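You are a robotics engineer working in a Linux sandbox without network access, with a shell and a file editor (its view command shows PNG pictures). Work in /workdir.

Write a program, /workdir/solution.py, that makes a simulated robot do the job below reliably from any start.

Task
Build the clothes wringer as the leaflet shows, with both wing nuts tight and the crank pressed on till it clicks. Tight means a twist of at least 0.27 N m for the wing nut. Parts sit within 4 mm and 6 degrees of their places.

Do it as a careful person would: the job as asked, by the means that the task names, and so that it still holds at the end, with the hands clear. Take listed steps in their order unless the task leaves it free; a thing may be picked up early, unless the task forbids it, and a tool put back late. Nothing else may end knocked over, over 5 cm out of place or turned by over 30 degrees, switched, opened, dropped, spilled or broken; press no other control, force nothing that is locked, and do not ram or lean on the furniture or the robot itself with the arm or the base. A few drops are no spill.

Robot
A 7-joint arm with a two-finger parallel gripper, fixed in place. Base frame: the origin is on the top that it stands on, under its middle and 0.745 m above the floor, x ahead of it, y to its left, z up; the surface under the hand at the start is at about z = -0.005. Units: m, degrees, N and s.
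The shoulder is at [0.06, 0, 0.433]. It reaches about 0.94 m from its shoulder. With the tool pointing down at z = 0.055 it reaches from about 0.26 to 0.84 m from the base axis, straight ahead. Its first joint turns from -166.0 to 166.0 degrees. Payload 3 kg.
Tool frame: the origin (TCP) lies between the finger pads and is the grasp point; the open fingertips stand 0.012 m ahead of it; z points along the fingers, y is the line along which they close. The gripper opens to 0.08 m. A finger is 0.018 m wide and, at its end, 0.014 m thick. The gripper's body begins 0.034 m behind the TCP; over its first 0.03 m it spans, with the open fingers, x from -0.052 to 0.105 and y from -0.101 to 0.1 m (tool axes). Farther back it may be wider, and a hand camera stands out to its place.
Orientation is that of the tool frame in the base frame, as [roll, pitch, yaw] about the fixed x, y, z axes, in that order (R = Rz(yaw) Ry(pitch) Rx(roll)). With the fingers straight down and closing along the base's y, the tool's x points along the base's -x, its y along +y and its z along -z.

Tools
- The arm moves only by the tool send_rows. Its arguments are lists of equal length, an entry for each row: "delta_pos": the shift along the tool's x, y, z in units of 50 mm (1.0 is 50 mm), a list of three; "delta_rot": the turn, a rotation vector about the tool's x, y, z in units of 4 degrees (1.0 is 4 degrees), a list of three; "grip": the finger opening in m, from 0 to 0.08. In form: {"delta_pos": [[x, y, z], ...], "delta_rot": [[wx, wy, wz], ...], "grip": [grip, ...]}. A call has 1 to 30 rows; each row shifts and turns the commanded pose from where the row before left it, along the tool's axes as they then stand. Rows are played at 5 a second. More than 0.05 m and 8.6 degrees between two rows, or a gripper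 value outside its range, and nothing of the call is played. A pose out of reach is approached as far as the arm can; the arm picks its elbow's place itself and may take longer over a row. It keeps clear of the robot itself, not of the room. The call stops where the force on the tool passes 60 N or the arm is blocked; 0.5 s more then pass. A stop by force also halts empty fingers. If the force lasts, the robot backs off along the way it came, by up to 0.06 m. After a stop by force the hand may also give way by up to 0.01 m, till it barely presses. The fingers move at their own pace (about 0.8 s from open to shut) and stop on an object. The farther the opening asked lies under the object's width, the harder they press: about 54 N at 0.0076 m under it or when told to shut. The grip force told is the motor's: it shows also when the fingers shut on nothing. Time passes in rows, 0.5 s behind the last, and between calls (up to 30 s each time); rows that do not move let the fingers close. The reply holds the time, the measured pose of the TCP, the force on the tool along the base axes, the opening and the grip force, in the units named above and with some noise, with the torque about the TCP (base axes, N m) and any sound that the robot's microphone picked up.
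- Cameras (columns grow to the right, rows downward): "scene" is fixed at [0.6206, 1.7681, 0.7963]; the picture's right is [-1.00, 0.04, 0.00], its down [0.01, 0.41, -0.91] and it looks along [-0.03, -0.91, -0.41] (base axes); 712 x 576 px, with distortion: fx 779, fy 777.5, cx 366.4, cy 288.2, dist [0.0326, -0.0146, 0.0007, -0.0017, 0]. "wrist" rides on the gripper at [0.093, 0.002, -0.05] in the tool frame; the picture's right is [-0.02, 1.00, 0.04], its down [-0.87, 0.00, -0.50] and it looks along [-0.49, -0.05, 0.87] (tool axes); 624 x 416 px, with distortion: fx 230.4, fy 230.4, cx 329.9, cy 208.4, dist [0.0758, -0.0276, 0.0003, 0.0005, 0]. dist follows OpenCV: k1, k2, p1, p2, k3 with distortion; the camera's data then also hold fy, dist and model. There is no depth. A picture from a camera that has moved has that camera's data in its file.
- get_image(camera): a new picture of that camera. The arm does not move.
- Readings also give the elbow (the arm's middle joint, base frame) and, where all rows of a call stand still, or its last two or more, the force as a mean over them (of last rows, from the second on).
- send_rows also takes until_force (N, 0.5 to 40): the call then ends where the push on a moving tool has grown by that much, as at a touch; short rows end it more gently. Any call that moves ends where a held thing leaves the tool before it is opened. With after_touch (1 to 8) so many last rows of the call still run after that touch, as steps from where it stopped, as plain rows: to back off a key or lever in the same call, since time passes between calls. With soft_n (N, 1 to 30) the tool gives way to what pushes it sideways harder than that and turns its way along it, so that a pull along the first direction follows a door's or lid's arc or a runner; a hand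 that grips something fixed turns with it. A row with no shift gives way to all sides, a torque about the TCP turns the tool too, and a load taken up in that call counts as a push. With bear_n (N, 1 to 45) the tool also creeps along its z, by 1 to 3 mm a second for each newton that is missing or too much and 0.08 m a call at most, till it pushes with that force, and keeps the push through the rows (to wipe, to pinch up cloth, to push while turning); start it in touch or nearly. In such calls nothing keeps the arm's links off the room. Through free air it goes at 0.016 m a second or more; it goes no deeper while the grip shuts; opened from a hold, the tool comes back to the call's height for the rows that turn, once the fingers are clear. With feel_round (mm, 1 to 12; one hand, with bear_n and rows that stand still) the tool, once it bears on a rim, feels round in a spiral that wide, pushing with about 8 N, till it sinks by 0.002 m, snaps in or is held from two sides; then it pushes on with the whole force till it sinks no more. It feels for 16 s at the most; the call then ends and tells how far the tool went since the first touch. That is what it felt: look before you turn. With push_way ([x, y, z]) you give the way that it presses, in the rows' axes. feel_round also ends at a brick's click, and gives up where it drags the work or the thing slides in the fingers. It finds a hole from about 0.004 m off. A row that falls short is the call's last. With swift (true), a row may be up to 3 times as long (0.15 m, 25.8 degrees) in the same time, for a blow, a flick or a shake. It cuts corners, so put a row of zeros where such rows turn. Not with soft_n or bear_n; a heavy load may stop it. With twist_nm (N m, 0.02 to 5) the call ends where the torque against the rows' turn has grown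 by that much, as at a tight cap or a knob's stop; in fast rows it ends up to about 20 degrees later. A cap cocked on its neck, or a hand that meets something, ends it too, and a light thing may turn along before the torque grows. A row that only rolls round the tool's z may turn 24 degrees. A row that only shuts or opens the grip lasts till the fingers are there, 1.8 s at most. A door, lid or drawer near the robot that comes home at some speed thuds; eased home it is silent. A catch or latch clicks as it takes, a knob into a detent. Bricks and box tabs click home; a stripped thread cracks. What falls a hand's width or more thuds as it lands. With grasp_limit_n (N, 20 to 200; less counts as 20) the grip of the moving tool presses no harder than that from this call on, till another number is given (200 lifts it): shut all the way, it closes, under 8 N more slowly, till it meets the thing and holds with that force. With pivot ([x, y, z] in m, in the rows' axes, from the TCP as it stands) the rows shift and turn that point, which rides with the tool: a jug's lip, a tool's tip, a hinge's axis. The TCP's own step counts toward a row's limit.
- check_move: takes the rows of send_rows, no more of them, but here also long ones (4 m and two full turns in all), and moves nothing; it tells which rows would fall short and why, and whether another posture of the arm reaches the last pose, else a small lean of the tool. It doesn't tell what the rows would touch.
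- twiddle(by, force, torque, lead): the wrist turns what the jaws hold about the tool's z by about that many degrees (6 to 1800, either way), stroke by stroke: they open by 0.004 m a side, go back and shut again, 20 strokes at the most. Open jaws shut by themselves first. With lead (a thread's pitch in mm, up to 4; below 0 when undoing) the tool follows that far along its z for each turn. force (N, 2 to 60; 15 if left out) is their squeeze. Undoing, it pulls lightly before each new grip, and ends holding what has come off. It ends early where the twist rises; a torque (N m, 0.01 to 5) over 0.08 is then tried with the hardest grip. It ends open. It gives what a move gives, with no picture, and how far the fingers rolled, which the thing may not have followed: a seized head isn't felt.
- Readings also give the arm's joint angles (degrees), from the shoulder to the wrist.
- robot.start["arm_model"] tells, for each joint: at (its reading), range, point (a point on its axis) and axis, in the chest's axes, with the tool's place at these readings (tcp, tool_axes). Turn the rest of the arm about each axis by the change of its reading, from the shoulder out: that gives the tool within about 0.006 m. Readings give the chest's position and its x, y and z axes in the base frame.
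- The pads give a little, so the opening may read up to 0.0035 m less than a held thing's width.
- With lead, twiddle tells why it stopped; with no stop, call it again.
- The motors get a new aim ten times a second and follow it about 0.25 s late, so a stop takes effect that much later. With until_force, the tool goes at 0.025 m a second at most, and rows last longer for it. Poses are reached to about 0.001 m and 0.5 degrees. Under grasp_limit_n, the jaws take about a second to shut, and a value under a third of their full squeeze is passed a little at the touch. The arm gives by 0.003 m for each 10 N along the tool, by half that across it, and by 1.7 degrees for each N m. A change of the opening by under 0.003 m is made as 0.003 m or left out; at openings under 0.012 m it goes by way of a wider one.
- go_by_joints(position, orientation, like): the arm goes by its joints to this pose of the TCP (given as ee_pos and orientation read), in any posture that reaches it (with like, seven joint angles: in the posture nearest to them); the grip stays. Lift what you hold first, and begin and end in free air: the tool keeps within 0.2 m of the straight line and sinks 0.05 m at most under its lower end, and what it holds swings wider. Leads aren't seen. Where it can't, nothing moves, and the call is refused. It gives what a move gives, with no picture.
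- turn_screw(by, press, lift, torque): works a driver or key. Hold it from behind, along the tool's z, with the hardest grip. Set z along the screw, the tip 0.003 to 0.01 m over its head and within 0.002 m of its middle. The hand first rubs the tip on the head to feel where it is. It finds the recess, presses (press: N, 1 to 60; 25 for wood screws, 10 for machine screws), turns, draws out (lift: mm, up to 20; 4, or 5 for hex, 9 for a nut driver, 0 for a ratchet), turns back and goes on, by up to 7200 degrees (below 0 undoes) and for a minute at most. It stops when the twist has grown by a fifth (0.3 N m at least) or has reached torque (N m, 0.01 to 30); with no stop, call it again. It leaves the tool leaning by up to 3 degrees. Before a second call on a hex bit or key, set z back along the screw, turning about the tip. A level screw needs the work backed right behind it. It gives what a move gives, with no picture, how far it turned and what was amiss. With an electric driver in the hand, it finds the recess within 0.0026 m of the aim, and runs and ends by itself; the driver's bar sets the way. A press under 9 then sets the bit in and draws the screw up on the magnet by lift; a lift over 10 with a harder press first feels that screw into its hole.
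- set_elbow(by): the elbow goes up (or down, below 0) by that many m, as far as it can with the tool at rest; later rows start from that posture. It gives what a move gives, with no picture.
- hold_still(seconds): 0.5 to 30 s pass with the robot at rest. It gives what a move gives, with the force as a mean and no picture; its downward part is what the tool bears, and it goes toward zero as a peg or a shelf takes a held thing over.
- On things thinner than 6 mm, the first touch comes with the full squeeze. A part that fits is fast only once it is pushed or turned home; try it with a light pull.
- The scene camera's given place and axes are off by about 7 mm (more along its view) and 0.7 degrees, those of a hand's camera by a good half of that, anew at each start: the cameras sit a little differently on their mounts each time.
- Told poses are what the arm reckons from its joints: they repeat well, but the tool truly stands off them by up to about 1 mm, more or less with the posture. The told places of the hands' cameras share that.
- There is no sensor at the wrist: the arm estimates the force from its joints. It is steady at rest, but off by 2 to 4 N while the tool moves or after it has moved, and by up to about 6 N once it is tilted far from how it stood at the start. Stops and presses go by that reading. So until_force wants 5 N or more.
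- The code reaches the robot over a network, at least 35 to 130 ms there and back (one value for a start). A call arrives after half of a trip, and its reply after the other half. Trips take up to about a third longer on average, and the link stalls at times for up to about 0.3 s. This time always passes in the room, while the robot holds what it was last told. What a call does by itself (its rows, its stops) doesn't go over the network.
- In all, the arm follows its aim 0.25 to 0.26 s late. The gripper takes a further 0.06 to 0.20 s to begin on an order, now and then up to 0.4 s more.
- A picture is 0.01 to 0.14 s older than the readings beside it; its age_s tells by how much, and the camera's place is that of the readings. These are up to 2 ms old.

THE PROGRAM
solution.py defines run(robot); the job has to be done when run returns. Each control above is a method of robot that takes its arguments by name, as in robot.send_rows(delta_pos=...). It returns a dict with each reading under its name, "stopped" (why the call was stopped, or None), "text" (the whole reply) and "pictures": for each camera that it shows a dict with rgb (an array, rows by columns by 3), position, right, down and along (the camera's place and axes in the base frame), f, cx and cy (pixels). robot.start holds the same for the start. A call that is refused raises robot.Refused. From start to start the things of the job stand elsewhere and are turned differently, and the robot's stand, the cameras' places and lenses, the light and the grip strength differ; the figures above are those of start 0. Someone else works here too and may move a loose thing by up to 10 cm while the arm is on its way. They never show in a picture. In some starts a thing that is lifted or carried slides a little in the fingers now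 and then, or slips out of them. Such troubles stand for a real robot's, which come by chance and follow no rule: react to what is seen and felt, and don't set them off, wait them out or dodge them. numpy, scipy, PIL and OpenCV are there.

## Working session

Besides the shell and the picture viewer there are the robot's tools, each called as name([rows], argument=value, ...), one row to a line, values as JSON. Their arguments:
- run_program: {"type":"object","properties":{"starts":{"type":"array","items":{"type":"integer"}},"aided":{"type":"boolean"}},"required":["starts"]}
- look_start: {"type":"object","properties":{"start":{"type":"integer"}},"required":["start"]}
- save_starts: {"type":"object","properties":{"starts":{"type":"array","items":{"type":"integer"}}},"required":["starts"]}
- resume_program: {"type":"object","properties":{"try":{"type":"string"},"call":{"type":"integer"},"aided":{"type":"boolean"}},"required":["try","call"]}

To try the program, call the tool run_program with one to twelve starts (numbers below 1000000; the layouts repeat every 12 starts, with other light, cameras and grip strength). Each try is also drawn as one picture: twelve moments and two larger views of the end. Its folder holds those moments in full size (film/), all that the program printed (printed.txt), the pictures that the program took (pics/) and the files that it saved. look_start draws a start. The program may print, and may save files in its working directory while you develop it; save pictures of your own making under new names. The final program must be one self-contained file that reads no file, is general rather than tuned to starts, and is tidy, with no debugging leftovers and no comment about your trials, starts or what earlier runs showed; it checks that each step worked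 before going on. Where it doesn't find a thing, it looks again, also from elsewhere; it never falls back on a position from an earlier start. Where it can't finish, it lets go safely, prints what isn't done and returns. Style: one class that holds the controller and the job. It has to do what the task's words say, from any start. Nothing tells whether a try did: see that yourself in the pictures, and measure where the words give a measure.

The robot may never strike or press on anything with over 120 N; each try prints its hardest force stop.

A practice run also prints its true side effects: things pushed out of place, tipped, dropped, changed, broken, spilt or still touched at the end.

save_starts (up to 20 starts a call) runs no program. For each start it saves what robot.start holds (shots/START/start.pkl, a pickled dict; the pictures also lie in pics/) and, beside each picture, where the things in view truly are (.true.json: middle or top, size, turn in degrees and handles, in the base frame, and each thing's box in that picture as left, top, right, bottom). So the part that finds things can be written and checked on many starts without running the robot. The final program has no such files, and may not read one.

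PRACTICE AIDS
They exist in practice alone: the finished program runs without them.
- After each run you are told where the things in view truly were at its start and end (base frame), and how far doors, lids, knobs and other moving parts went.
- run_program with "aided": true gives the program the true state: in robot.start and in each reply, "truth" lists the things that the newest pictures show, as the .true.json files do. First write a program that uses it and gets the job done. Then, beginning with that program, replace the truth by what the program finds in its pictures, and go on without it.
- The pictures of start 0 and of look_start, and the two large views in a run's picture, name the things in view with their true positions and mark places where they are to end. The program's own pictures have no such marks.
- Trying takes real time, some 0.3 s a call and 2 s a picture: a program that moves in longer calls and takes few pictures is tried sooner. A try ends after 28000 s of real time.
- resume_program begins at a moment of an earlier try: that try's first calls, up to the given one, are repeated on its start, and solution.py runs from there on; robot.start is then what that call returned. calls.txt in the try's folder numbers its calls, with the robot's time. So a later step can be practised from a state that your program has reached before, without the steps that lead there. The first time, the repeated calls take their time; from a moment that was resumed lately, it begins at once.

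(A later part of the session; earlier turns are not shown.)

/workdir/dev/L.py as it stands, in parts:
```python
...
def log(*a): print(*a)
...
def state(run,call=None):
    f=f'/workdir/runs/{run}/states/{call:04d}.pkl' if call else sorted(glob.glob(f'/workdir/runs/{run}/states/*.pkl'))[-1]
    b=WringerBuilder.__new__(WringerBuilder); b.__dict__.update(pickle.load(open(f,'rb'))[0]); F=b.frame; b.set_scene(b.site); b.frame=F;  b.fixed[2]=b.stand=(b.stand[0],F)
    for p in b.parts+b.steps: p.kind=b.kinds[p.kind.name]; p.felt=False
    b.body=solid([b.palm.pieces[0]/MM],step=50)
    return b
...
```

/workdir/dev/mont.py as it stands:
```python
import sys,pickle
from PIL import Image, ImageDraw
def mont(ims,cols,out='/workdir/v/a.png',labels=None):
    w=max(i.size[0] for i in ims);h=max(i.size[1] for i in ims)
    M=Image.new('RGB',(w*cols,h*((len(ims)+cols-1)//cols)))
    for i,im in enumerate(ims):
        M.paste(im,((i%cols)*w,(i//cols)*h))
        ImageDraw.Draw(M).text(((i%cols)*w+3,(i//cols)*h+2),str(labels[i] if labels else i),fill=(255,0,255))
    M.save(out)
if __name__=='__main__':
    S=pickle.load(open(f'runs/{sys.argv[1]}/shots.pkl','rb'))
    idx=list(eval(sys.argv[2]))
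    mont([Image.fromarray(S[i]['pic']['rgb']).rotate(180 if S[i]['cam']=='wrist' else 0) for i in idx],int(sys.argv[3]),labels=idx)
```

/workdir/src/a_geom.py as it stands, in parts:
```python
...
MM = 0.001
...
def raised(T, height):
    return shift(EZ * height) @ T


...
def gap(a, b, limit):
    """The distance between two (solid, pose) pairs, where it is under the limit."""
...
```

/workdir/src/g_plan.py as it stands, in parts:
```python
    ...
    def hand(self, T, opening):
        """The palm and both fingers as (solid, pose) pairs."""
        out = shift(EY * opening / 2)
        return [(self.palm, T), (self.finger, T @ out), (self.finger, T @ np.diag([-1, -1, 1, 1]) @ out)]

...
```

```bash
cd /workdir && cat src/f_see.py src/d_find.py
```

```text
    # ------------------------------------------------------------ finding things

    def spot(self, x, y, z):
        """A pose in the axes that the frame had at first, from mm at the kit's nominal size."""
        return self.site @ shift(np.array([x, y, z]) * self.scale * MM)

    def set_scene(self, frame):
        """Builds the solids of the kit and of all that stands round the frame."""
        self.frame = self.site = frame
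        self.kinds = kit(self.scale, self.hand)
        self.stand = (solid(*frame_shape(), step=4, scale=self.scale), frame)
        self.rests = (solid(*rests_shape(), step=4, scale=self.scale), frame)
        self.board = (solid([box(*BOARD_X, *BOARD_Y, -40, BOARD_TOP)], step=50, scale=self.scale), frame)
        self.table = (solid([box(-900, 900, -900, 900, -90, TABLE_TOP)], step=900, scale=self.scale), frame)
        self.fixed = [self.table, self.board, self.stand, self.rests, (solid(*robot_shape(0), step=15), np.eye(4)),
                      (solid(*backdrop_shape(), step=15), frame)]
        self.ground = [self.board, self.rests]
        self.keep_out = (solid(*robot_shape(18), step=15), np.eye(4))
        self.floors = frame[2, 3] + np.array([TABLE_TOP, BOARD_TOP, BATTEN_TOP]) * self.scale * MM

    def approach_frame(self, attempt):
        """Goes over the frame, as the scene camera or, failing that, a look round shows it; gives a view from there."""
        def over(place):
            heading = np.degrees(np.arctan2(place[1], place[0])) - 90
            self.move(raised(self.aim, LOOKOUT - self.aim[2, 3]),
                      shift(np.r_[place[:2], LOOKOUT]) @ turn(EZ, heading) @ at_mm(-70, 0, 0) @ turn(EY, 170), rest=1)
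            return self.picture()

        if attempt:
            view = over(0.55 * turn(EZ, 120 - 40 * attempt)[:3, 0])
        else:
            view = make_view(self.robot.start["pictures"]["scene"])
        frame = sight_frame(view)
        return None if frame is None else over(frame[:3, 3])

    def find_frame(self, attempt):
        """Finds the frame, and with it the kit's size and the true seat of the hand's camera; gives the views taken."""
        views = [self.approach_frame(attempt)]
        rough = views[0] and sight_frame(views[0])
        if rough is None:
            return None
        self.scale = 1.0
        self.set_scene(raised(rough, 5 * MM - rough[2, 3]))
        views += self.look_from(SURVEY)
        frame, self.scale, self.lens = calibrate(views[:7], rough, 1.0, np.eye(4), (12, 9, 7, 5, 4, 3, 2, 1.5))
        frame, self.scale, self.lens = calibrate(views, frame, self.scale, self.lens, (1.5, 1, 0.7, 0.6, 0.6))
        self.set_scene(frame)
        for view in views:
            self.balance(view)
        log("frame", self.frame[:3, 3] / MM, self.scale, self.lens[:3, 3] / MM, support(*self.stand, views[:7]))  # DEV
        return views if support(*self.stand, views[:7]) > 0.25 else None

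    def pushed_frame(self, views, reach=0.012, turns=(0,)):
        """The frame's new pose if the pictures show that it has been pushed, else None."""
        s, others = self.stand[0], self.scenery()[1:]
        rough = max((best_shift(s, self.frame @ turn(EZ, a), views, grid(reach, 0.003), 2, others, 120) for a in turns),
                    key=lambda f: f[0])[1]
        fits = [refine(s, T, views, (4, 3, 2, 1.3, 0.9, 0.6), others, LEVEL) for T in (self.frame, rough)]
        score, T = max(((support(s, T, views, others), T) for T in fits), key=lambda f: f[0])
        moved = np.linalg.norm(apply(T, s.corners) - apply(self.frame, s.corners), axis=1).max()
        log("follow", len(views), round(support(*self.stand, views, others), 2), round(score, 2), (T - self.frame)[:3, 3] @ self.frame[:3, :3] / MM, round(turn_between(T, self.frame), 2))  # DEV
        return T if moved > MM and score > max(0.3, 1.15 * support(*self.stand, views, others)) else None

    def follow_frame(self):
        """Looks where the frame now stands; all that is fitted to it has gone along."""
        self.grip = 0.08
        views = self.look_round(self.frame[:3, 3], 240, 3)
        T = self.pushed_frame(views, 0.11, range(-24, 25, 3)) if len(views) > 1 else None
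        if T is not None:
            log("FRAME MOVED")  # DEV
            for thing in self.steps + [part for part in self.parts if part.seat]:
                thing.T = T @ inverse(self.frame) @ thing.T
            self.frame = T
            self.fixed[2] = self.stand = (self.stand[0], T)

    def look_from(self, stances):
        """Pictures from those of the stances that the arm can take."""
        return [self.picture() for stance in stances if self.travel(self.stance(*stance))]

    def balance(self, view):
        """Notes where the view shows the hand and the board, and the board's colour in it."""
        view.blind = blind_spot(view, self.body, view.tool)
        view.free = ~(view.blind | covered(view, self.hand(view.tool, view.opening)[1:]))
        if self.site is None:
            return
        x, y = np.meshgrid(np.linspace(*BOARD_X, 80), np.linspace(*BOARD_Y, 30))
        pixels = project(view, apply(self.site, np.stack([x, y, 0 * x], -1) * self.scale * MM))
        rim = np.vstack([pixels[0], pixels[:, -1], pixels[-1, ::-1], pixels[::-1, 0]])
        view.board = cv2.fillPoly(np.zeros(view.free.shape, np.uint8), [np.clip(rim, -1e6, 1e6).astype(np.int32)], 1)
        shown = pixels[in_sight(view, pixels)]
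        if len(shown) > 60:
            self.grey = np.log(np.median(sample(view.rgb, shown), axis=0) + 8).astype(np.float32)
        view.grey = self.grey

    def scenery(self, but=None):
        """All that can hide something: (solid, pose) pairs."""
        return [self.stand] + [(p.kind.solid, self.tool @ self.hold if p is self.held else p.T)
                               for p in self.parts if p is not but and p.T is not None]

    def likely_places(self, kind, views, others, count):
        """The places where the pictures agree most on something of the kind's colour that isn't known yet."""
        x, y = np.meshgrid(np.arange(-600, 620, 4.0), np.arange(-258, 260, 4.0))
        best = np.zeros(x.shape)
        for z in (8, 24) if kind.large else (0, 9, 17):
            points = apply(self.site, np.stack([x, y, 0 * x + z], -1) * MM)
            votes, weights = np.zeros(x.shape), np.full(x.shape, 0.15)
            for view in views:
                pixels = project(view, points)
                weight = in_sight(view, pixels) * np.minimum(0.22 / np.linalg.norm(points - view.T[:3, 3], axis=2), 1) ** 3
                unknown = 1 - sample(covered(view, others).astype(np.uint8), pixels)
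                votes += weight * unknown * sample(colour_map(view, kind.colour.split()[0]), pixels) / 255
                weights += weight * (0.3 + 0.7 * unknown)
            open_table = ((y < 112) | (x > 170)) & (np.linalg.norm(points[..., :2], axis=2) > 0.21)
            near, wide = (ndimage.gaussian_filter((votes / weights) ** 2 * open_table, kind.solid.radius / MM / k,
                                                  mode="constant") for k in (12, 5))
            best = np.maximum(best, near - 0.8 * wide)
        peaks = np.argwhere((best == ndimage.maximum_filter(best, 5)) & (best > max(0.01, 0.15 * best.max())))
        return [points[i, j] for i, j in sorted(peaks, key=lambda p: -best[p[0], p[1]])[:count]]

    def merit(self, kind, T, views, others):
        """How well the edges and the colour in the pictures bear out a part of this kind at pose T.

        A washer that is seen edge on looks like any line, so such pictures don't count.
        """
        s, inside, around = kind.solid, [], []
        views = [view for view in views if kind.name != "washer" or abs(unit((view.T - T)[:3, 3]) @ T[:3, 2]) > 0.25]
        if not views:
            self.terms = ()  # DEV
            return 0.0
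        for view in views:
            colour = colour_map(view, kind.colour) * ~covered(view, others)
            inside.append(colour[silhouette(view, s, T) & view.free])
            around.append(colour[silhouette(view, s, T, 7) & ~silhouette(view, s, T, 3) & view.free])
        fill, spill = (sum(c.sum(dtype=float) for c in cs) / 255 / (sum(map(len, cs)) + 1) for cs in (inside, around))
        self.terms = (round(support(s, T, views, others + self.ground), 2), round(float(fill), 2), round(float(spill), 2))  # DEV
        edges = support(s, T, views, others + self.ground)
        return edges * min(1, (0.7 if kind.large else 0.3) + 2.5 * fill) + 0.25 * (fill - spill)

    def settle(self, kind, T, views, others):
        """Lays a part that is seen nearly flat on the table, the board or a batten exactly so, if that fits as well."""
        s = kind.solid
        down = nearest_rest(kind, T)
        flat, best = about(apply(T, s.middle), swing(down, -EZ)) @ T, (support(s, T, views, others) - 0.05, T)
        for floor, (under, _) in zip(self.floors, (self.table, self.board, self.rests)):
            laid = shift(EZ * (floor - apply(flat, s.corners)[:, 2].min())) @ flat
            if abs(laid[2, 3] - flat[2, 3]) < 7 * MM and angle(down, -EZ) < 25:
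                laid = refine(s, laid, views, (2, 1.3, 0.9, 0.6), others, LEVEL)
                local = apply(inverse(self.site) @ laid, s.points)
                clear = min(distance(thing[0], local).min() for thing in (self.board, self.rests)) > -1.5 * MM
                if clear and distance(under, local).min() < 1.5 * MM:
                    best = max(best, (support(s, laid, views, others), laid), key=lambda found: found[0])
        return best[1]

    def plausible(self, kind, T, others):
        """Whether a loose part can be at pose T: on something, in nothing, and about as it would come to rest."""
        s, middle = kind.solid, apply(T, kind.solid.middle)
        inside = any(distance(other, apply(inverse(P), middle)[None])[0] < 0 for other, P in others + [self.rests])
        afloat = abs(min(gap((s, T), thing, 0.01) for thing in self.fixed[:4] + others)) > (7 if kind.large else 4.5) * MM
        lean = 40 if not kind.large else 33 if len(kind.rests) == 1 else 55
        return not inside and not afloat and angle(nearest_rest(kind, T), -EZ) < lean

    def fit_at(self, kind, place, views, others):
        """The merit and pose of the best fit of a loose part near a place."""
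        def worth(T):
            """A large part's outline is much the same either way up, so what its top adds counts extra."""
            return support(s, T, views, hiding) * (1 + 0.08 * T[2, 2] * kind.large) + self.plausible(kind, T, others)

        s, views, hiding = kind.solid, views_of(place, kind.solid.radius, views), others + self.ground
        if len(views) < 2:
            return 0.0, None
        reach = max(0.009, s.radius * (0.8 if kind.name == "crank" else 0.45))
        rough = [T for _, T in rough_poses(kind, place, views[:4], others, reach, np.arange(7) * 4.7 * MM + self.floors[0])]
        fits = [polish(s, rough[:6], views, hiding, worth)]
        if not kind.large:
            fits = [self.settle(kind, T, views, hiding) for T in fits + rough[:3]]
        return max(((self.merit(kind, T, views, others), T) for T in fits if self.plausible(kind, T, others)),
                   key=lambda found: found[0], default=(0.0, None))

    def enough(self, kind):
        """The merit from which on a part counts as found; it is less after each hunt for it over the whole table."""
        return (0.55 if kind.large else 0.43) - 0.07 * min(kind.hunts, 2)

    def search(self, kind, views):
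        """Finds the missing parts of a kind in the pictures, anywhere on the table; places that have misled count less."""
        def doubt(T):
            return 0.15 * sum(other is kind and norm(apply(T, kind.solid.middle) - place) < 8 * MM for other, place in self.mirages)

        others, count = self.scenery(), 3 if kind.large else 5 if kind.colour in ("red", "yellow") else 9
        found = [self.fit_at(kind, place, views, others) for place in self.likely_places(kind, views, others, count)]
        found = sorted(((merit - doubt(T), T) for merit, T in found if merit > 0.3), key=lambda f: -f[0])
        self.found = list(found)  # DEV
        for part in self.parts:
            if part.kind is kind and part.T is None and found and found[0][0] > self.enough(kind):
                part.T = found[0][1]
                middle = apply(part.T, kind.solid.middle)
                found = [f for f in found if norm(apply(f[1], kind.solid.middle) - middle) > 13 * MM]

    def look_round(self, place, height, count=4):
        """Pictures of a place from several sides, from that height over it or from as near there as the arm can."""
        over = np.r_[unit(place[:2]) * np.clip(norm(place[:2]), 0.42, 0.8), place[2]]
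        x, y, z = apply(inverse(self.site), over) / MM
        stances = [next((T for up in range(0, 200, 25) for front in (0, 0.6 * up + 30)
                         if self.strain(T := self.stance(x, y - front, z + height + up, heading)) < 8 and self.room(T) >= FREE_AIR), None)
                   for heading in (190, 270, 350, 90, 230, 310)]
        now = self.lean_and_heading(self.aim)[1]
        stances = sorted([T for T in stances if T is not None][:count], key=lambda T: self.lean_and_heading(T)[1])
        if stances and now > np.mean([self.lean_and_heading(T)[1] for T in stances]):
            stances.reverse()
        return [self.picture() for T in stances if self.travel(T)]

    def lose(self, part, surely=True):
        """Notes that a part is not where it was thought to be."""
        log("LOST", part.kind.name)  # DEV
        part.near = apply(part.T, part.kind.solid.middle)
        part.T, part.seat, part.felt = None, None, False
        if surely:
            self.mirages.append((part.kind, part.near))

    def lose_fallen(self, part):
        """Notes that a part has left the hand anyhow and may lie on any of its sides."""
        part.kind.rests = part.kind.falls
        part.T, part.near = None, self.tool[:3, 3]

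    def review(self, views, but=None):
        """Checks the loose parts that the pictures should show plainly."""
        for part in self.parts:
            if part is not but and not part.seat and part.T is not None:
                s, others = part.kind.solid, self.scenery(part)
                middle = apply(part.T, s.middle)
                plain = [view for view in views_of(middle, s.radius, views, 3) if norm(view.T[:3, 3] - middle) < 0.2 + 3 * s.radius
                         and (in_sight(view, project(view, points := apply(part.T, s.points[::3])))
                              & unblocked(view, points, others + self.ground)).mean() > 0.7]
                if plain:  # DEV
                    log("  review", part.kind.name, len(plain), round(self.merit(part.kind, part.T, plain, others), 2))  # DEV
                if plain and self.merit(part.kind, part.T, plain, others) < SEEN and self.refit(part, part.T, plain)[0] < SEEN:
                    self.lose(part, surely=False)

    def refit(self, part, T, views):
        """The merit and pose of a part that should lie within a few millimetres of T."""
        kind, others = part.kind, self.scenery(part)
        freely = refine(kind.solid, T, views, (4, 3, 2, 1.3, 0.9, 0.6), others + self.ground, (np.eye(3), (3, 3, 2, 4, 4, 6)))
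        fits = [unspun(kind, self.settle(kind, P, views, others + self.ground), T) for P in (freely, T)]
        return max(((self.merit(kind, P, views, others), P) for P in fits), key=lambda f: f[0])

    def confirm(self, part, T, views):
        """Notes how a part lies that should be at T, by close pictures of it; tells whether they show it."""
        kind, others = part.kind, self.scenery(part)
        score, found = self.refit(part, T, views)
        log("inspect", kind.name, round(score, 2), self.terms, "moved", (found - T)[:3, 3] / MM, round(turn_between(T, found), 1), true_error(self, kind, found))  # DEV
        if score < 0.7:
            wider = self.fit_at(kind, apply(T, kind.solid.middle), views, others)
            if wider[0] > (0.85 * score if part.felt else score + 0.08):
                log("wider", round(wider[0], 2))  # DEV
                score, found = wider
        show(self, views, kind, found)  # DEV
        least = SEEN if part.felt else self.enough(kind)
        if score < least or support(kind.solid, found, views[-1:], others + self.ground) < SEEN / 2:
            self.lose(part)
            return False
        part.T = found
        return True

    def examine(self, part):
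        """Makes sure how a loose part lies, by close looks from several sides."""
        self.grip, middle = 0.08, apply(part.T, part.kind.solid.middle)
        views = self.look_round(middle, 150 if part.kind.large else 80, 3)
        log("EXAMINE", part.kind.name, len(views))  # DEV
        if len(views) > 1:
            self.confirm(part, part.T, views)

    def hunt(self, kind=None):
        """Looks for lost parts round where they last were; for one of the given kind, also all over the table."""
        def seek(views):
            self.review(views)
            for other in self.kinds.values():
                if any(p.kind is other and p.T is None for p in self.parts):
                    self.search(other, views)
                    log("SEEK", other.name, len(views), [(round(f[0], 2), apply(inverse(self.site), f[1][:3, 3]) / MM) for f in self.found[:3]])  # DEV

        for part in self.parts:
            if part.T is None and part.near is not None:
                self.grip = 0.08
                place, part.near = np.r_[part.near[:2], self.floors[1]], None
                seek(self.look_round(place, 200 if part.kind.large else 125))
        if kind and not self.loose(kind):
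            self.grip, kind.hunts = 0.08, kind.hunts + 1
            aside = 35 * turn(EZ, 130 * kind.hunts)[:2, 0]
            seek(self.look_from([(x + aside[0], y + aside[1], *rest) for x, y, *rest in SURVEY]))

    def loose(self, kind):
        """The parts of a kind that have been seen and are not fitted yet."""
        return [part for part in self.parts if part.kind is kind and not part.seat and part.T is not None]


def calibrate(views, frame, scale, lens, sigmas):
    """Fits the frame's pose, the kit's size and the true seat of the hand's camera to the frame and the pads."""
    spreads = np.r_[[20 * MM] * 3, np.radians([0.02, 0.02, 10]), [3 * MM] * 3, np.radians([0.25] * 3), 0.02]
    hold = np.diag(spreads ** -2.0)
    for sigma in sigmas:
        s, rows = solid(*frame_shape(), step=4, scale=scale), []
        for view in views:
            view.T = view.told @ lens
            whole = Record(**{**vars(view), "free": np.ones_like(view.free)})
            marks, along = pad_marks(view.opening)
            pads = edge_pixels(whole, apply(view.tool, marks), along @ view.tool[:3, :3].T)
            for seen, faint, fixed in ((outline(s, frame, view), 12, 1), (pads, 30, 0)):
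                if len(seen[0]):
                    e = edge_terms(view, *seen, sigma, faint)
                    arm, sight, axes = e.points - frame[:3, 3], e.points - view.T[:3, 3], view.T[:3, :3]
                    rows.append((np.c_[e.gain * fixed, np.cross(arm, e.gain) * fixed, -e.gain @ axes,
                                       -np.cross(sight, e.gain) @ axes, np.sum(arm * e.gain, 1) * fixed],
                                 e.place, e.trust))
        J, place, trust = (np.vstack(column) for column in zip(*rows))
        gone = np.r_[0, 0, 0, rotvec(swing(EZ, frame[:3, 2])), lens[:3, 3], rotvec(lens), 0]
        x = np.zeros(13)
        for _ in range(6):
            weight, offset = match_steps(place, trust, J @ x, sigma)
            weight = weight / sigma ** 2
            x = np.linalg.solve((J.T * weight) @ J + hold, J.T @ (weight * offset) - hold @ gone)
        frame = shift(x[:3]) @ about(frame[:3, 3], pose(rotation(x[3:6]), 0)) @ frame
        lens, scale = lens @ pose(rotation(x[9:12]), x[6:9]), scale * (1 + x[12])
    for view in views:
        view.T = view.told @ lens
    return frame, scale, lens


def views_of(place, radius, views, count=5):
    """The nearest views that show most of a ball."""
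    rim = place + np.array([EX, EY, -EX, -EY, 0 * EZ]) * min(radius * 0.7, 0.025)
    shown = [v for v in views if in_sight(v, project(v, rim)).sum() >= 4 and norm(v.T[:3, 3] - place) < 0.35 + 2 * radius]
    return sorted(shown, key=lambda v: norm(v.T[:3, 3] - place))[:count]


def polish(s, starts, views, others, worth):
    """The pose of most worth reached from the given ones, also by tipping the best of them this way and that."""
    def fitted(T):
        T = refine(s, T, views, (2.5, 2, 1.5, 1, 0.7), others)
        return worth(T), T

    best = max(map(fitted, starts), key=lambda found: found[0])
    for _ in range(3):
        T = best[1]
        arms = np.ptp(s.corners, axis=0)
        tipped = [T @ about(s.middle, turn(axis, sign * min(16, 0.9 / np.delete(arms, k).max())))
                  for k, axis in enumerate(np.eye(3)) for sign in SIDES]
        other = max(map(fitted, tipped), key=lambda found: found[0])
        settled, best = other[0] < best[0] + 0.015, max(best, other, key=lambda found: found[0])
        if settled:
            break
    return best[1]


def resting(s, down):
    """The pose of a solid that lies over the origin with the given direction down."""
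    T = swing(down, -EZ)
    return shift(-np.r_[apply(T, s.middle)[:2], apply(T, s.corners)[:, 2].min()]) @ T


def rough_poses(kind, place, views, others, reach, floors):
    """Scored poses, best first, of a part that rests near a place on one of the floors (heights)."""
    s, found = kind.solid, []
    step = 4 * MM if kind.large else 2 * MM
    shifts = grid(reach, step, floors)
    leaning = [(unit([0, 1, -1]), 360)] if kind.large and len(kind.rests) > 1 else []
    for down, period in kind.rests + leaning:
        lying = resting(s, down)
        for heading in range(0, period, 5 if kind.large else 12):
            T = shift(place * [1, 1, 0] + EZ * np.mean(floors)) @ turn(EZ, heading) @ lying
            found.append(best_shift(s, T, views, shifts - EZ * np.mean(floors), 3 if kind.large else 2, others, 40))
    return sorted(found, key=lambda f: -f[0])


def nearest_rest(kind, T):
    """The direction that would point down if the part lay in the rest that is nearest to its pose."""
    downs = [down for down, _ in kind.rests]
    if kind.tube or "roller" in kind.name:
        downs = [unit(-T[2, :3] * (np.abs(down) if down[2] else 1 - EZ)) for down in downs]
    return T[:3, :3] @ max(downs + [down * [-1, -1, 1] for down in downs], key=lambda down: -T[2, :3] @ down)


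def sight_frame(view):
    """The rough pose of the frame, the green thing on the table, in one view; None if it doesn't show."""
    s = solid(*frame_shape(), step=5)
    r, g, b = np.moveaxis(np.log(cv2.GaussianBlur(view.rgb.astype(np.float32), (0, 0), 1) + 8), 2, 0)
    eye, places = view.T[:3, 3], []
    for green, blue in ((0.3, -0.08), (0.3, 0.08), (0.18, 0.0), (0.4, 0.25)):
        _, _, stats, centres = cv2.connectedComponentsWithStats(((g - r > green) & (b - g < blue)).astype(np.uint8))
        for k in np.argsort(-stats[1:, 4])[:4] + 1:
            ray = view.T[:3, :3] @ camera_rays(view, centres[k])[0]
            place = (eye + ray * (0.04 - eye[2]) / ray[2]) * [1, 1, 0.1]
            if ray[2] < 0 and 0.3 < norm(place) < 0.85 and stats[k, 4] > 80 and all(norm(place - p) > 0.04 for p in places):
                places.append(place)
    shifts = grid(0.11, 0.006)
    rough = sorted((best_shift(s, shift(place) @ turn(EZ, a), [view], shifts, 3, most=150)
                    for place in places for a in range(0, 360, 4)), key=lambda f: -f[0])
    fits = [refine(s, best_shift(s, T, [view], shifts / 3, 3, most=150)[1], [view], (5, 4, 3, 2, 1.3),
                   slack=(np.eye(3), (50, 50, 3, 0.02, 0.02, 30))) for _, T in rough[:12]]
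    score, frame = max(((support(s, T, [view]), T) for T in fits), key=lambda f: f[0], default=(0, None))
    return frame if score > 0.33 else None
```

```bash
cd /workdir && cat dev/L.py dev/devlib.py dev/run_main.py dev/run_drop.py dev/ov.sh dev/lg.sh dev/ed.py; ls runs | tail -15
```

```text
import sys,pickle,glob,json,time,os
sys.path.insert(0,'/workdir/dev')
from mont import mont, Image
for _f in sorted(glob.glob('/workdir/src/*.py')): exec(compile(open(_f).read(),_f,'exec')) if not os.path.basename(_f)[0] in 'efghijk' else None
exec(compile(''.join(open(_f).read() for _f in sorted(glob.glob('/workdir/src/[e-k]_*.py'))),'cls','exec'))
np.set_printoptions(precision=2,suppress=True,linewidth=220)
def log(*a): print(*a)
def shot(run,n):
    d=pickle.load(open(f'/workdir/runs/{run}/shots/{n:03d}.pkl','rb')); p=d['pic']; p['rgb']=cv2.imdecode(p['rgb'],1)
    v=make_view(p); v.tool=v.told@inverse(d['mount']); v.T=v.told@d['lens']; v.opening=d['opening']; v.mount=d['mount']; v.id=n; v.q=d['q']; v.lens=d['lens']
    return v
def shots(run): return [shot(run,i+1) for i in range(len(glob.glob(f'/workdir/runs/{run}/shots/*.pkl')))]
def truth(k):
    return json.load(open(glob.glob(f'/workdir/shots/{k}/pics/*scene.true.json')[0]))
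def overlay(v,items,zoom=1,centre=None,rad=None,size=300,colour=(255,0,255),gamma=.8,occl=True):
    if centre is None:
        h,w=v.rgb.shape[:2]; M=np.array([[-zoom,0,(w-1)*zoom],[0,-zoom,(h-1)*zoom]],float); sz=(int(w*zoom),int(h*zoom))
    else:
        uv=project(v,centre); r=rad*v.f/max(.02,(centre-v.T[:3,3])@v.T[:3,2]); z=size/(2*r); M=np.array([[-z,0,size/2+uv[0]*z],[0,-z,size/2+uv[1]*z]]); sz=(size,size)
    im=cv2.warpAffine(v.rgb,M,sz,flags=cv2.INTER_CUBIC); im=(255*(im/255.)**gamma).astype(np.uint8)
    for i,(s,T) in enumerate(items):
        _,px,n=outline(s,T,v,[o for j,o in enumerate(items) if j!=i] if occl else ())
        for p,q in zip(px@M[:,:2].T+M[:,2],n):
            t=np.array([-q[1],q[0]])*1.0; cv2.line(im,tuple(((p-t)*16).astype(int)),tuple(((p+t)*16).astype(int)),colour,1,cv2.LINE_AA,4)
    return Image.fromarray(im)
def load7(k):
    V=shots(f'007_start{k}'); F,sc,lens=pickle.load(open('/workdir/dev/cal007.pkl','rb'))[k]
    for v in V: v.T=v.told@lens; v.lens=lens
    return V,F,sc
K7=[0,1,3,4,5,6,7,8,9,10,11]

def ortho(V,F,z,x0=-560,x1=560,y0=-300,y1=260,res=1.25,ticks=True):
    X,Y=np.meshgrid(np.arange(x0,x1,res),np.arange(y1,y0,-res)); P=apply(F,np.stack([X,Y,np.full_like(X,z)],-1)*MM); A=[]
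    for v in V:
        px=project(v,P); a=sample(v.rgb,px).astype(np.float32); d=P-v.T[:3,3]; a[~in_sight(v,px)|(np.linalg.norm(d,axis=-1)>-2*d[...,2])]=np.nan; A.append(a)
    A=np.sort(np.array(A),0); n=(~np.isnan(A)).sum(0); im=np.nan_to_num(np.take_along_axis(A,(np.maximum(n-1,0)//2)[None],0)[0]).astype(np.uint8).copy()
    if ticks:
      for x in range(-500,600,100):
        for y in range(-300,500,100): cv2.drawMarker(im,(int((x-x0)/res),int((y1-y)/res)),(255,0,0),0,6)
    return Image.fromarray(im)
def fitdims(build,P,free,inst,sigmas=(3,2,1.5,1,.7,.6,.6),posew=.3,step=2):
    for sg in sigmas:
        pc,ho=build(Record(**P)); c0=np.vstack(pc+[h for h,_ in ho]); D=[]
        for k in free:
            a,b=build(Record(**{**P,k:P[k]+.01})); D.append((np.vstack(a+[h for h,_ in b])-c0)/.01*MM)
        n=len(free)+6*len(inst); Js=[];Pl=[];Tr=[]
        for i,o in enumerate(inst):
            s=o.s=solid(pc,ho,step=step,scale=o.scale); f,g,sh=s.src; o.mid=apply(o.T,s.middle)
            for v in o.views:
                seen=outline(s,o.T,v,getattr(o,'others',()))
                if not len(seen[0]): continue
                idx=v.index[v.kept]; e=edge_terms(v,*seen,sg); J=np.zeros((len(idx),n))
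                for k,d in enumerate(D): J[:,k]=(((d[f]*(1-sh)+d[g]*sh)[idx]@o.T[:3,:3].T*o.scale)*e.gain).sum(1)
                b=len(free)+6*i; J[:,b:b+3]=e.gain*MM; J[:,b+3:b+6]=np.cross(e.points-o.mid,e.gain)*.01
                Js.append(J);Pl.append(e.place);Tr.append(e.trust)
        J=np.vstack(Js);Pl=np.vstack(Pl);Tr=np.vstack(Tr);x=np.zeros(n)
        reg=np.ones(n)*posew; reg[:len(free)]=max(1,20*(sg-1)**2)
        for it in range(6):
            w,r=match_steps(Pl,Tr,J@x,sg); x=np.linalg.solve((J.T*w)@J+np.diag(reg),J.T@(w*r))
        for k,name in enumerate(free): P[name]=P[name]+float(x[k])
        for i,o in enumerate(inst):
            b=len(free)+6*i; o.T=shift(x[b:b+3]*MM)@about(o.mid,pose(rotation(x[b+3:b+6]*.01),0))@o.T
    print('w',w.mean().round(3),'rms',np.sqrt((w*(r-J@x)**2).sum()/w.sum()).round(3),{k:round(P[k],2) for k in free})
    for o in inst: o.s=solid(*build(Record(**P)),step=step,scale=o.scale)
    return P

NM={'drip pan':'pan','top bar':'bar','feed shelf':'shelf','bearing fork':'fork','pressure block':'block','cloth guide':'guide'}
def nm(t): return NM.get(t['name'],t['name'].split()[-1] if 'roller' not in t['name'] else t['name'])
def builder7(k):
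    V,F,sc=load7(k); b=WringerBuilder(Record(start=pickle.load(open(f'/workdir/runs/007_start{k}/info.pkl','rb'))['start'])); b.scale,b.lens=sc,V[0].lens; b.set_scene(F); b.steps=b.seats()
    for v in V: b.balance(v)
    return b,V
def why(b,T,opening,things):
    a=b.posture(T); r=[]
    if not np.isfinite(b.strain(T)): r.append(f'arm(b{a.bend:.0f},s{a.spare/MM:.0f})')
    names=['table','board','frame','rests','robot','back']+[next(p.kind.name for p in b.parts if p.T is t[1]) for t in things[6:]]
    for n,piece,least in zip('PFF',b.hand(T,opening),(2.5,.4,.4)):
        for m,t in zip(names,things):
            g=gap(piece,t,.005)/MM
            if g<least: r.append(f'{n}:{m}{g:.1f}')
    return ','.join(r[:3]) or 'OK'
def whypick(b,p,most=10):
    R=[]
    for g in p.kind.grasps:
        for T in lookalikes(p.kind,p.T):
            H=T@g.G; l=angle(H[:3,2],-EZ)
            if l<60 and (abs(H[2,1])<.3 or p.kind.name in('bar','block','crank')): R.append(f'w{g.width/MM:.0f}l{l*np.sign(H[2,0]):.0f} '+why(b,H,g.width+.006,b.obstacles(p)))
    print(p.kind.name,apply(inverse(b.frame),p.T[:3,3])/MM,'down',-p.T[2,:3],' | '.join(sorted(R,key=len)[:most]))
def state(run,call=None):
    f=f'/workdir/runs/{run}/states/{call:04d}.pkl' if call else sorted(glob.glob(f'/workdir/runs/{run}/states/*.pkl'))[-1]
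    b=WringerBuilder.__new__(WringerBuilder); b.__dict__.update(pickle.load(open(f,'rb'))[0]); F=b.frame; b.set_scene(b.site); b.frame=F;  b.fixed[2]=b.stand=(b.stand[0],F)
    for p in b.parts+b.steps: p.kind=b.kinds[p.kind.name]; p.felt=False
    b.body=solid([b.palm.pieces[0]/MM],step=50)
    return b
def meta(run,n): return pickle.load(open(f'/workdir/runs/{run}/shots/{n:03d}.pkl','rb'))
def at_shot(run,n,b=None):
    b=b or state(run); d=meta(run,n); b.frame=d['frame']; b.fixed[2]=b.stand=(b.stand[0],b.frame); b.tool=b.aim=d['tool']; b.opening=b.grip=d['opening']; b.hold=d['hold']; b.held=None; b.mirages=[]; b.shunned=[]
    for p,(nme,T,st) in zip(b.parts,d['parts']): p.T=T; p.seat=st or None; p.near=None
    if d['held']: b.held=b.parts[d['heldi']] if 'heldi' in d else [p for p in b.parts if p.kind.name==d['held'] and not p.seat][0]
    return b
def views(b,run,ids):
    V=[shot(run,i) for i in ids]
    for v in V: v.T=v.told@b.lens; b.balance(v)
    return V
def first(run): return state(run,int(sorted(os.listdir(f'/workdir/runs/{run}/states'))[0][:4]))
def nsurvey(run): return open(f'/workdir/runs/{run}/log.txt').read().split('== CHECK')[0].count('  shot')
exec('def describe'+open('/workdir/dev/devlib.py').read().split('def describe')[1].split('def show')[0])


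import pickle, time, os, json, traceback, glob
np.set_printoptions(precision=1, suppress=True, linewidth=250)
_T0 = time.time()
_N = [0]
_LAST = [10**9, 0]
_TILES = []
_B = [None]
_INJECT = [0]
_RNG = [None]
_NM = {'drip pan': 'pan', 'top bar': 'bar', 'feed shelf': 'shelf', 'bearing fork': 'fork', 'pressure block': 'block', 'cloth guide': 'guide', 'coil spring': 'spring', 'steel washer': 'washer', 'wringer crank': 'crank'}
def log(*a):
    with open('log.txt', 'a') as f: print(*[round(float(x), 4) if isinstance(x, (float, np.floating)) else x for x in a], file=f)
def keep_shot(picture, b):
    os.makedirs('shots', exist_ok=True); _N[0] += 1
    p = dict(picture); p['rgb'] = cv2.imencode('.png', p['rgb'])[1]
    pickle.dump(dict(pic=p, tool=b.tool, opening=b.opening, q=b.joints, lens=b.lens, mount=b.mount, frame=b.frame, site=b.site, scale=b.scale, truth=b.robot.truth,
                     parts=[(q.kind.name, q.T, bool(q.seat)) for q in b.parts], held=b.held and b.held.kind.name, hold=b.hold), open(f'shots/{_N[0]:03d}.pkl', 'wb'))
    log('  shot', _N[0], 'call', b.robot.calls, 'real', round(time.time() - _T0), 'cpu', round(time.process_time()), 'sim', b.reply['time'])
    return _N[0]
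def true_error(b, kind, T):
    """estimate minus truth, frame axes"""
    c = apply(T, kind.solid.middle)
    found = [(norm(c - t['centre']), t) for t in b.robot.truth or [] if _NM.get(t['name'], t['name']) == kind.name]
    if not found: return ''
    t = min(found, key=lambda f: f[0])[1]
    return f"TRUE{(c - t['centre']) @ b.frame[:3, :3] / MM} tilt {t.get('tilt')}"
def describe(b, q):
    def d(T): return f"l{angle(T[:3, 2], -EZ):.0f} h{(b.lean_and_heading(T)[1] - np.degrees(np.arctan2(b.frame[1, 0], b.frame[0, 0]))) % 360:.0f}"
    return f"moves {q.moves} cost {q.cost:.1f} at {apply(inverse(b.frame), q.T[:3, 3]) / MM} up {q.T[2, :3]} {d(q.T @ q.grasp.G)} > {d(q.goal.T @ q.grasp.H)} drop {q.goal.drop / MM:.0f} w{q.grasp.width / MM:.0f} G{q.grasp.G[:3, 3] / MM} {'' if q.grasp.firm else 'PINCH'}"
def show(b, views, kind, T, size=240):
    for v in views:
        c = apply(T, kind.solid.middle); uv = project(v, c); r = min(230, (kind.solid.radius * 1.1 + .014) * v.f / max(.02, (c - v.T[:3, 3]) @ v.T[:3, 2])); z = size / (2 * r)
        uv = np.clip(uv, 0, [624, 416]); M = np.array([[-z, 0, size / 2 + uv[0] * z], [0, -z, size / 2 + uv[1] * z]])
        im = (255 * (cv2.warpAffine(v.rgb, M, (size, size), flags=cv2.INTER_CUBIC) / 255.) ** .8).astype(np.uint8)
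        for p in outline(kind.solid, T, v, [b.stand])[1] @ M[:, :2].T + M[:, 2]: cv2.circle(im, tuple((p * 16).astype(int)), 8, (255, 0, 255), -1, cv2.LINE_AA, 4)
        cv2.putText(im, f'{v.id}', (2, 12), 0, .45, (255, 255, 0), 1); os.makedirs('tiles', exist_ok=True); _TILES.append(0)
        cv2.imwrite(f'tiles/{len(_TILES):03d}_{v.id:03d}.png', im[..., ::-1])
WringerBuilder.where = lambda self: (apply(inverse(self.frame), self.tool[:3, 3]) / MM).round(1) if getattr(self, 'frame', None) is not None else self.tool[:3, 3]
class Counted:
    def __init__(self, robot): self.inner, self.calls, self.truth, self.start, self.Refused = robot, 0, None, robot.start, robot.Refused
    def __getattr__(self, name):
        def call(**k):
            if self.calls - _LAST[0] > _LAST[1]: _LAST[0] = 10**9; raise RuntimeError('step cap')
            b = _B[0]; drop = False
            if _INJECT[0] and name == 'send_rows' and b and b.held and set(k) == {'delta_pos', 'delta_rot', 'grip'} and np.abs(k['delta_pos']).max() > 0.3:
                if not hasattr(b.held, 'fate'): b.held.fate = _RNG[0].uniform(0.04, 0.4) if _RNG[0].random() < _INJECT[0] else 1e9
                way = np.cumsum(np.linalg.norm(k['delta_pos'], axis=1) * 0.05)
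                if way[-1] > b.held.fate:
                    n = int(np.argmax(way > b.held.fate)) + 1; drop = True; b.held.fate = 1e9
                    k = {a: list(v[:n]) for a, v in k.items()}; k['grip'][-1] = min(0.08, b.opening + 0.012)
                else: b.held.fate -= way[-1]
            self.calls += 1; r = getattr(self.inner, name)(**k)
            if drop:
                self.calls += 1; r = dict(self.inner.send_rows(delta_pos=[[0, 0, 0]] * 4, delta_rot=[[0, 0, 0]] * 4, grip=k['grip'][-1:] * 2 + [0, 0])); r['stopped'] = 'left the tool'
                log('INJECT', (apply(inverse(b.frame), r['ee_pos']) / MM).astype(int).tolist())
            if r.get('truth'): self.truth = r['truth']['things'] if isinstance(r['truth'], dict) else r['truth']
            extra = [l for l in r['text'].split('\n') if 'sound' in l.lower() or 'hear' in l.lower()]
            if extra: log('SOUND', self.calls, extra)
            return r
        return call
def checkpoint(b, label):
    _B[0] = b; _RNG[0] = _RNG[0] or np.random.default_rng(int(abs(b.site[0, 3]) * 1e6))
    os.makedirs('states', exist_ok=True); r, b.robot = b.robot, None; _LAST[:] = r.calls, 330 if label in (12, 13) and not _INJECT[0] else 200
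    keep = {k: b.__dict__.pop(k) for k in ('survey',) if k in b.__dict__}
    pickle.dump((b.__dict__, r.calls, label), open(f'states/{r.calls:04d}.pkl', 'wb')); b.robot = r; b.__dict__.update(keep)
    log('== CHECK', label, 'call', r.calls, 'real', round(time.time() - _T0), 'cpu', round(time.process_time()), 'sim', b.reply['time'])
def restore(robot):
    """The builder, fresh or as it was at the resumed moment."""
    robot = Counted(robot)
    if robot.start.get('time', 1) == 0: return WringerBuilder(robot), None
    state, robot.calls, label = pickle.load(open(open('/workdir/dev/resume.txt').read().strip(), 'rb'))
    b = WringerBuilder.__new__(WringerBuilder); b.__dict__.update(state); b.robot = robot; F = b.frame; b.set_scene(b.site); b.frame = F; b.fixed[2] = b.stand = (b.stand[0], F)
    for p in b.parts + b.steps: p.kind = b.kinds[p.kind.name]
    for p in b.parts: p.felt = False
    b.body = solid([b.palm.pieces[0] / MM], step=50)
    log('resumed', label, robot.calls, robot.start.get('ee_pos'), b.tool[:3, 3].tolist())
    return b, label
def run(robot):
    b, label = restore(robot)
    try:
        if label is None:
            b.survey()
            log('missing', [p.kind.name for p in b.parts if p.T is None])
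        for n, seat in enumerate(b.steps):
            if not seat.done:
                checkpoint(b, n)
                seat.done = b.fit(seat)
                if not seat.done: print('FAILED', n, seat.kind.name); break
        checkpoint(b, 18)
        b.withdraw()
    except Exception:
        log(traceback.format_exc()); print(traceback.format_exc()[-500:])
_INJECT[0] = 0.3
WringerBuilder.tighten = lambda self, part: True
def run(robot):
    b, label = restore(robot)
    fails = 0
    try:
        if label is None:
            b.survey()
            log('missing', [p.kind.name for p in b.parts if p.T is None])
        for n, seat in enumerate(b.steps):
            if not seat.done:
                checkpoint(b, n)
                try: seat.done = b.fit(seat)
                except RuntimeError:
                    log('FAILED cap'); b.held and b.set_down()
                if not seat.done:
                    print('FAILED', n, seat.kind.name); log('FAILED'); fails += 1
                    if fails > 1 or n not in (0, 7, 8, 10, 11, 12, 13, 15, 16): break
        checkpoint(b, 18)
        b.withdraw()
    except Exception:
        log(traceback.format_exc()); print(traceback.format_exc()[-500:])
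#!/bin/bash
# ov.sh RUNNUMBER : one line of events per start
for d in $(ls -d /workdir/runs/$1_start* | sort -V); do echo -n "${d##*_start}: "; grep -E "CHECK|LOST|ASKEW|SHORT|INJECT|SLID|DROP|FAILED|MOVED|NOT SEATED|REPLAN|NO PLAN|NO WAY|missing \['|EXAMINE|TIGHT F|PINCH|Error|crack|Refused" $d/log.txt | sed 's/== CHECK \([0-9]*\) call \([0-9]*\) real \([0-9]*\).*/[\1@\2]/; s/^plan \([a-z]*\).*PINCH/pinch-\1/; s/ASKEW \([a-z]*\).*/ASKEW-\1/; s/SHORT.*/SHORT/; s/DROPPED \([a-z]*\).*/DROP-\1/; s/REPLAN \(.\)[a-z]* \(.\)[a-z]* \(.\).*/R\1\2\3/; s/TAKE FAILED/TF/' | tr '\n' ' ' | python -c "
import sys,re
t=sys.stdin.read()
print(re.sub(r'\[\d+@\d+\] (?=\[\d)','',t)[:${2:-700}])"; done
#!/bin/bash
# lg.sh RUN [from-pattern] [n] [w]
awk -v p="${2:-.}" '$0~p{f=1} f' /workdir/runs/$1/log.txt | grep -v "  play\|^travel\|review\|^follow\|^snug" | sed 's/^  shot \([0-9]*\).*/s\1/; s/np.float64//g; s/array//g' | cut -c1-${4:-200} | tr '\n' '|' | sed 's/|\([a-zA-Z=][a-zA-Z=]\)/\n\1/g' | head -${3:-50}
def sub(p,a,b,new):
    p='/workdir/'+p; s=open(p).read(); i=s.index(a); j=s.index(b,i) if b else len(s); open(p,'w').write(s[:i]+new+s[j:])
def rep(p,*pairs):
    p='/workdir/'+p; s=open(p).read()
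    for a,b in zip(pairs[::2],pairs[1::2]):
        assert a in s,(p,a); s=s.replace(a,b)
    open(p,'w').write(s)
042_start59
043_start52
044_start60
044_start61
044_start62
044_start63
044_start64
044_start65
044_start66
044_start67
044_start68
044_start69
044_start70
044_start71
x
```

```bash
cd /workdir && grep -n "SHORT\|^plan\|plan block" runs/044_start71/printed.txt | cut -c1-260 | tail -24; grep -n "would meet" runs/*/printed.txt | cut -d: -f1 | uniq -c
```

```text
      2 runs/026_start26/printed.txt
```

```bash
cd /workdir && grep -n -B1 "SHORT" runs/044_start71/log.txt | cut -c1-330 | head -12; grep "^plan block" runs/044_start71/log.txt | cut -c1-200 | tail -8; grep -c "would meet" runs/*/log.txt | grep -v ":0"; cat > dev/e1.py <<'E'
from L import *
b=state('044_start71')
import re
for l1,l2 in zip(L:=open('/workdir/runs/044_start71/log.txt').read().splitlines(),L[1:]):
    pass
for T in b.shunned[:40]:
    print(T[:3,3]/MM, 'y',T[:3,1], 'x',T[:3,0], [round(gap(p,b.fixed[4],.1)/MM) for p in b.hand(raised(T,.05),.04)])
E
cd dev && python e1.py
```

```text
395-  play 18 {'until_force': 10} at [386.3 160.7  56.9] err [-0.1 -0.1 11.6] 0.21 [0.0, 1.7, -0.1] open 0.0358 q [104.0, 30.0, -19.0, 151.0, -72.0, 22.0, -6.0] 
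396:SHORT ["out of reach, approached as far as the arm can: row 15 (row 15: the arm would meet the robot's body; short by 0.004 m and 0.0 degrees)"]
397-  play 6 {'until_force': 10} at [386.3 160.6  57. ] err [-0.2  0.5 11.9] 0.09 [0.0, 1.7, -0.1] open 0.0358 q [104.0, 30.0, -19.0, 151.0, -72.0, 22.0, -6.0] 
398:SHORT ["out of reach, approached as far as the arm can: row 2 (row 2: the arm would meet the robot's body; short by 0.003 m and 0.0 degrees)"]
--
409-  play 23 {'until_force': 10} at [357.8 151.3  64. ] err [ 0.1 -0.8 18.6] 0.53 [0.0, 0.6, -0.3] open 0.0358 q [15.0, 37.0, 41.0, 156.0, 36.0, 8.0, 31.0] 
410:SHORT ["out of reach, approached as far as the arm can: row 18 (row 18: the arm would meet the robot's body; short by 0.004 m and 0.0 degrees)"]
411-  play 8 {'until_force': 10} at [357.7 151.3  64. ] err [ 0.2 -0.2 19.1] 0.27 [0.1, 0.5, -0.3] open 0.0358 q [15.0, 37.0, 41.0, 156.0, 36.0, 8.0, 31.0] 
412:SHORT ["out of reach, approached as far as the arm can: row 2 (row 2: the arm would meet the robot's body; short by 0.003 m and 0.0 degrees)"]
--
422-  play 18 {'until_force': 10} at [375.8 157.4  68.6] err [-0.2  0.2 23.5] 0.69 [-0.7, 1.8, -1.2] open 0.0358 q [96.0, 28.0, -9.0, 151.0, -74.0, 34.0, -4.0] 
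423:SHORT ["out of reach, approached as far as the arm can: row 12 (row 12: the arm would meet the robot's body; short by 0.004 m and 0.0 degrees)"]
plan block moves 1 cost 16.1 at [371.8 156.4  -9.8] up [-0.  0.  1.] l24 h200 > l24 h90 drop 14 w23 G[ 0.   3.3 16.2] 
plan block moves 1 cost 16.3 at [371.8 156.4  -9.8] up [-0.  0.  1.] l31 h200 > l31 h270 drop 8 w23 G[  0.  -15.   15.8] 
plan block moves 1 cost 16.8 at [371.  155.6  -9.8] up [-0. -0.  1.] l24 h200 > l24 h90 drop 14 w23 G[ 0.  -7.6 16.2] 
plan block moves 1 cost 17.3 at [371.  155.6  -9.8] up [0. 0. 1.] l38 h20 > l38 h270 drop 16 w23 G[ 0.  -4.9 15.2] 
plan block moves 1 cost 13.6 at [372.2 156.3  -9.8] up [0. 0. 1.] l8 h20 > l8 h270 drop 10 w23 G[  0.  -12.   16.8] 
plan block moves 1 cost 16.4 at [372.1 156.3  -9.8] up [-0. -0.  1.] l31 h20 > l31 h270 drop 8 w23 G[  0.  -15.   15.8] 
plan block moves 1 cost 17.7 at [371.9 156.3  -9.8] up [-0.  0.  1.] l31 h200 > l31 h270 drop 14 w23 G[ 0.   6.8 15.8] 
plan block moves 1 cost 17.1 at [370.2 155.3  -9.9] up [0.  0.1 1. ] l38 h20 > l31 h270 drop 14 w23 G[ 0.   6.8 15.8] 
runs/031_start38/log.txt:1
runs/044_start71/log.txt:45
[128.45 308.29  13.41] y [-0.26 -0.96  0.  ] x [ 0.83 -0.22  0.52] [27, 68, 100]
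[156.83 300.29  13.23] y [ 0.26  0.97 -0.  ] x [-0.83  0.22  0.52] [11, 100, 67]
[138.74 305.42  12.67] y [-0.25 -0.97  0.  ] x [ 0.76 -0.2   0.62] [27, 68, 100]
[147.13 302.81  12.68] y [ 0.26  0.97 -0.  ] x [-0.76  0.2   0.62] [11, 100, 68]
[136.98 305.56  13.22] y [ 0.25  0.97 -0.  ] x [-0.83  0.22  0.52] [11, 100, 68]
[150.15 302.66  13.22] y [-0.26 -0.97  0.  ] x [ 0.83 -0.22  0.52] [23, 68, 100]
[140.33 304.66  14.08] y [-0.26 -0.97  0.  ] x [ 0.93 -0.25  0.28] [23, 68, 100]
[154.37 300.81  14.31] y [ 0.26  0.97 -0.  ] x [-0.96  0.26  0.14] [11, 100, 67]
[156.43 300.25  13.69] y [-0.26 -0.97  0.  ] x [ 0.88 -0.24 -0.41] [13, 67, 100]
[143.68 303.58  14.28] y [ 0.25  0.97 -0.  ] x [-0.96  0.25  0.14] [13, 100, 68]
[145.75 303.03  13.67] y [-0.25 -0.97  0.  ] x [ 0.88 -0.23 -0.41] [13, 68, 100]
[129.36 307.69  13.67] y [ 0.25  0.97 -0.  ] x [-0.88  0.23 -0.41] [25, 100, 68]
[133.58 306.57  14.28] y [ 0.25  0.97 -0.  ] x [-0.96  0.25  0.14] [16, 100, 68]
[153.37 301.87  14.29] y [-0.26 -0.97  0.  ] x [ 0.96 -0.25  0.14] [16, 68, 100]
[135.   306.38  13.67] y [-0.26 -0.97 -0.  ] x [ 0.88 -0.24 -0.41] [13, 68, 100]
[139.4  304.69  13.68] y [ 0.25  0.97 -0.  ] x [-0.88  0.23 -0.41] [21, 100, 68]
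[157.04 300.05  13.23] y [ 0.25  0.97 -0.  ] x [-0.83  0.22  0.52] [11, 100, 67]
[151.03 302.1   13.68] y [ 0.26  0.97 -0.  ] x [-0.88  0.24 -0.41] [21, 100, 68]
[138.92 305.35  12.67] y [-0.26 -0.97  0.  ] x [ 0.76 -0.2   0.62] [27, 68, 100]
[130.63 307.27  14.29] y [-0.26 -0.97  0.  ] x [ 0.96 -0.25  0.14] [23, 68, 100]
[127.86 307.91  13.22] y [-0.25 -0.97 -0.  ] x [ 0.83 -0.22  0.52] [27, 68, 100]
[136.01 305.72  13.23] y [ 0.25  0.97 -0.  ] x [-0.83  0.22  0.52] [11, 100, 68]
[149.1  302.87  13.87] y [-0.26 -0.97  0.02] x [ 0.76 -0.19  0.62] [25, 68, 100]
```

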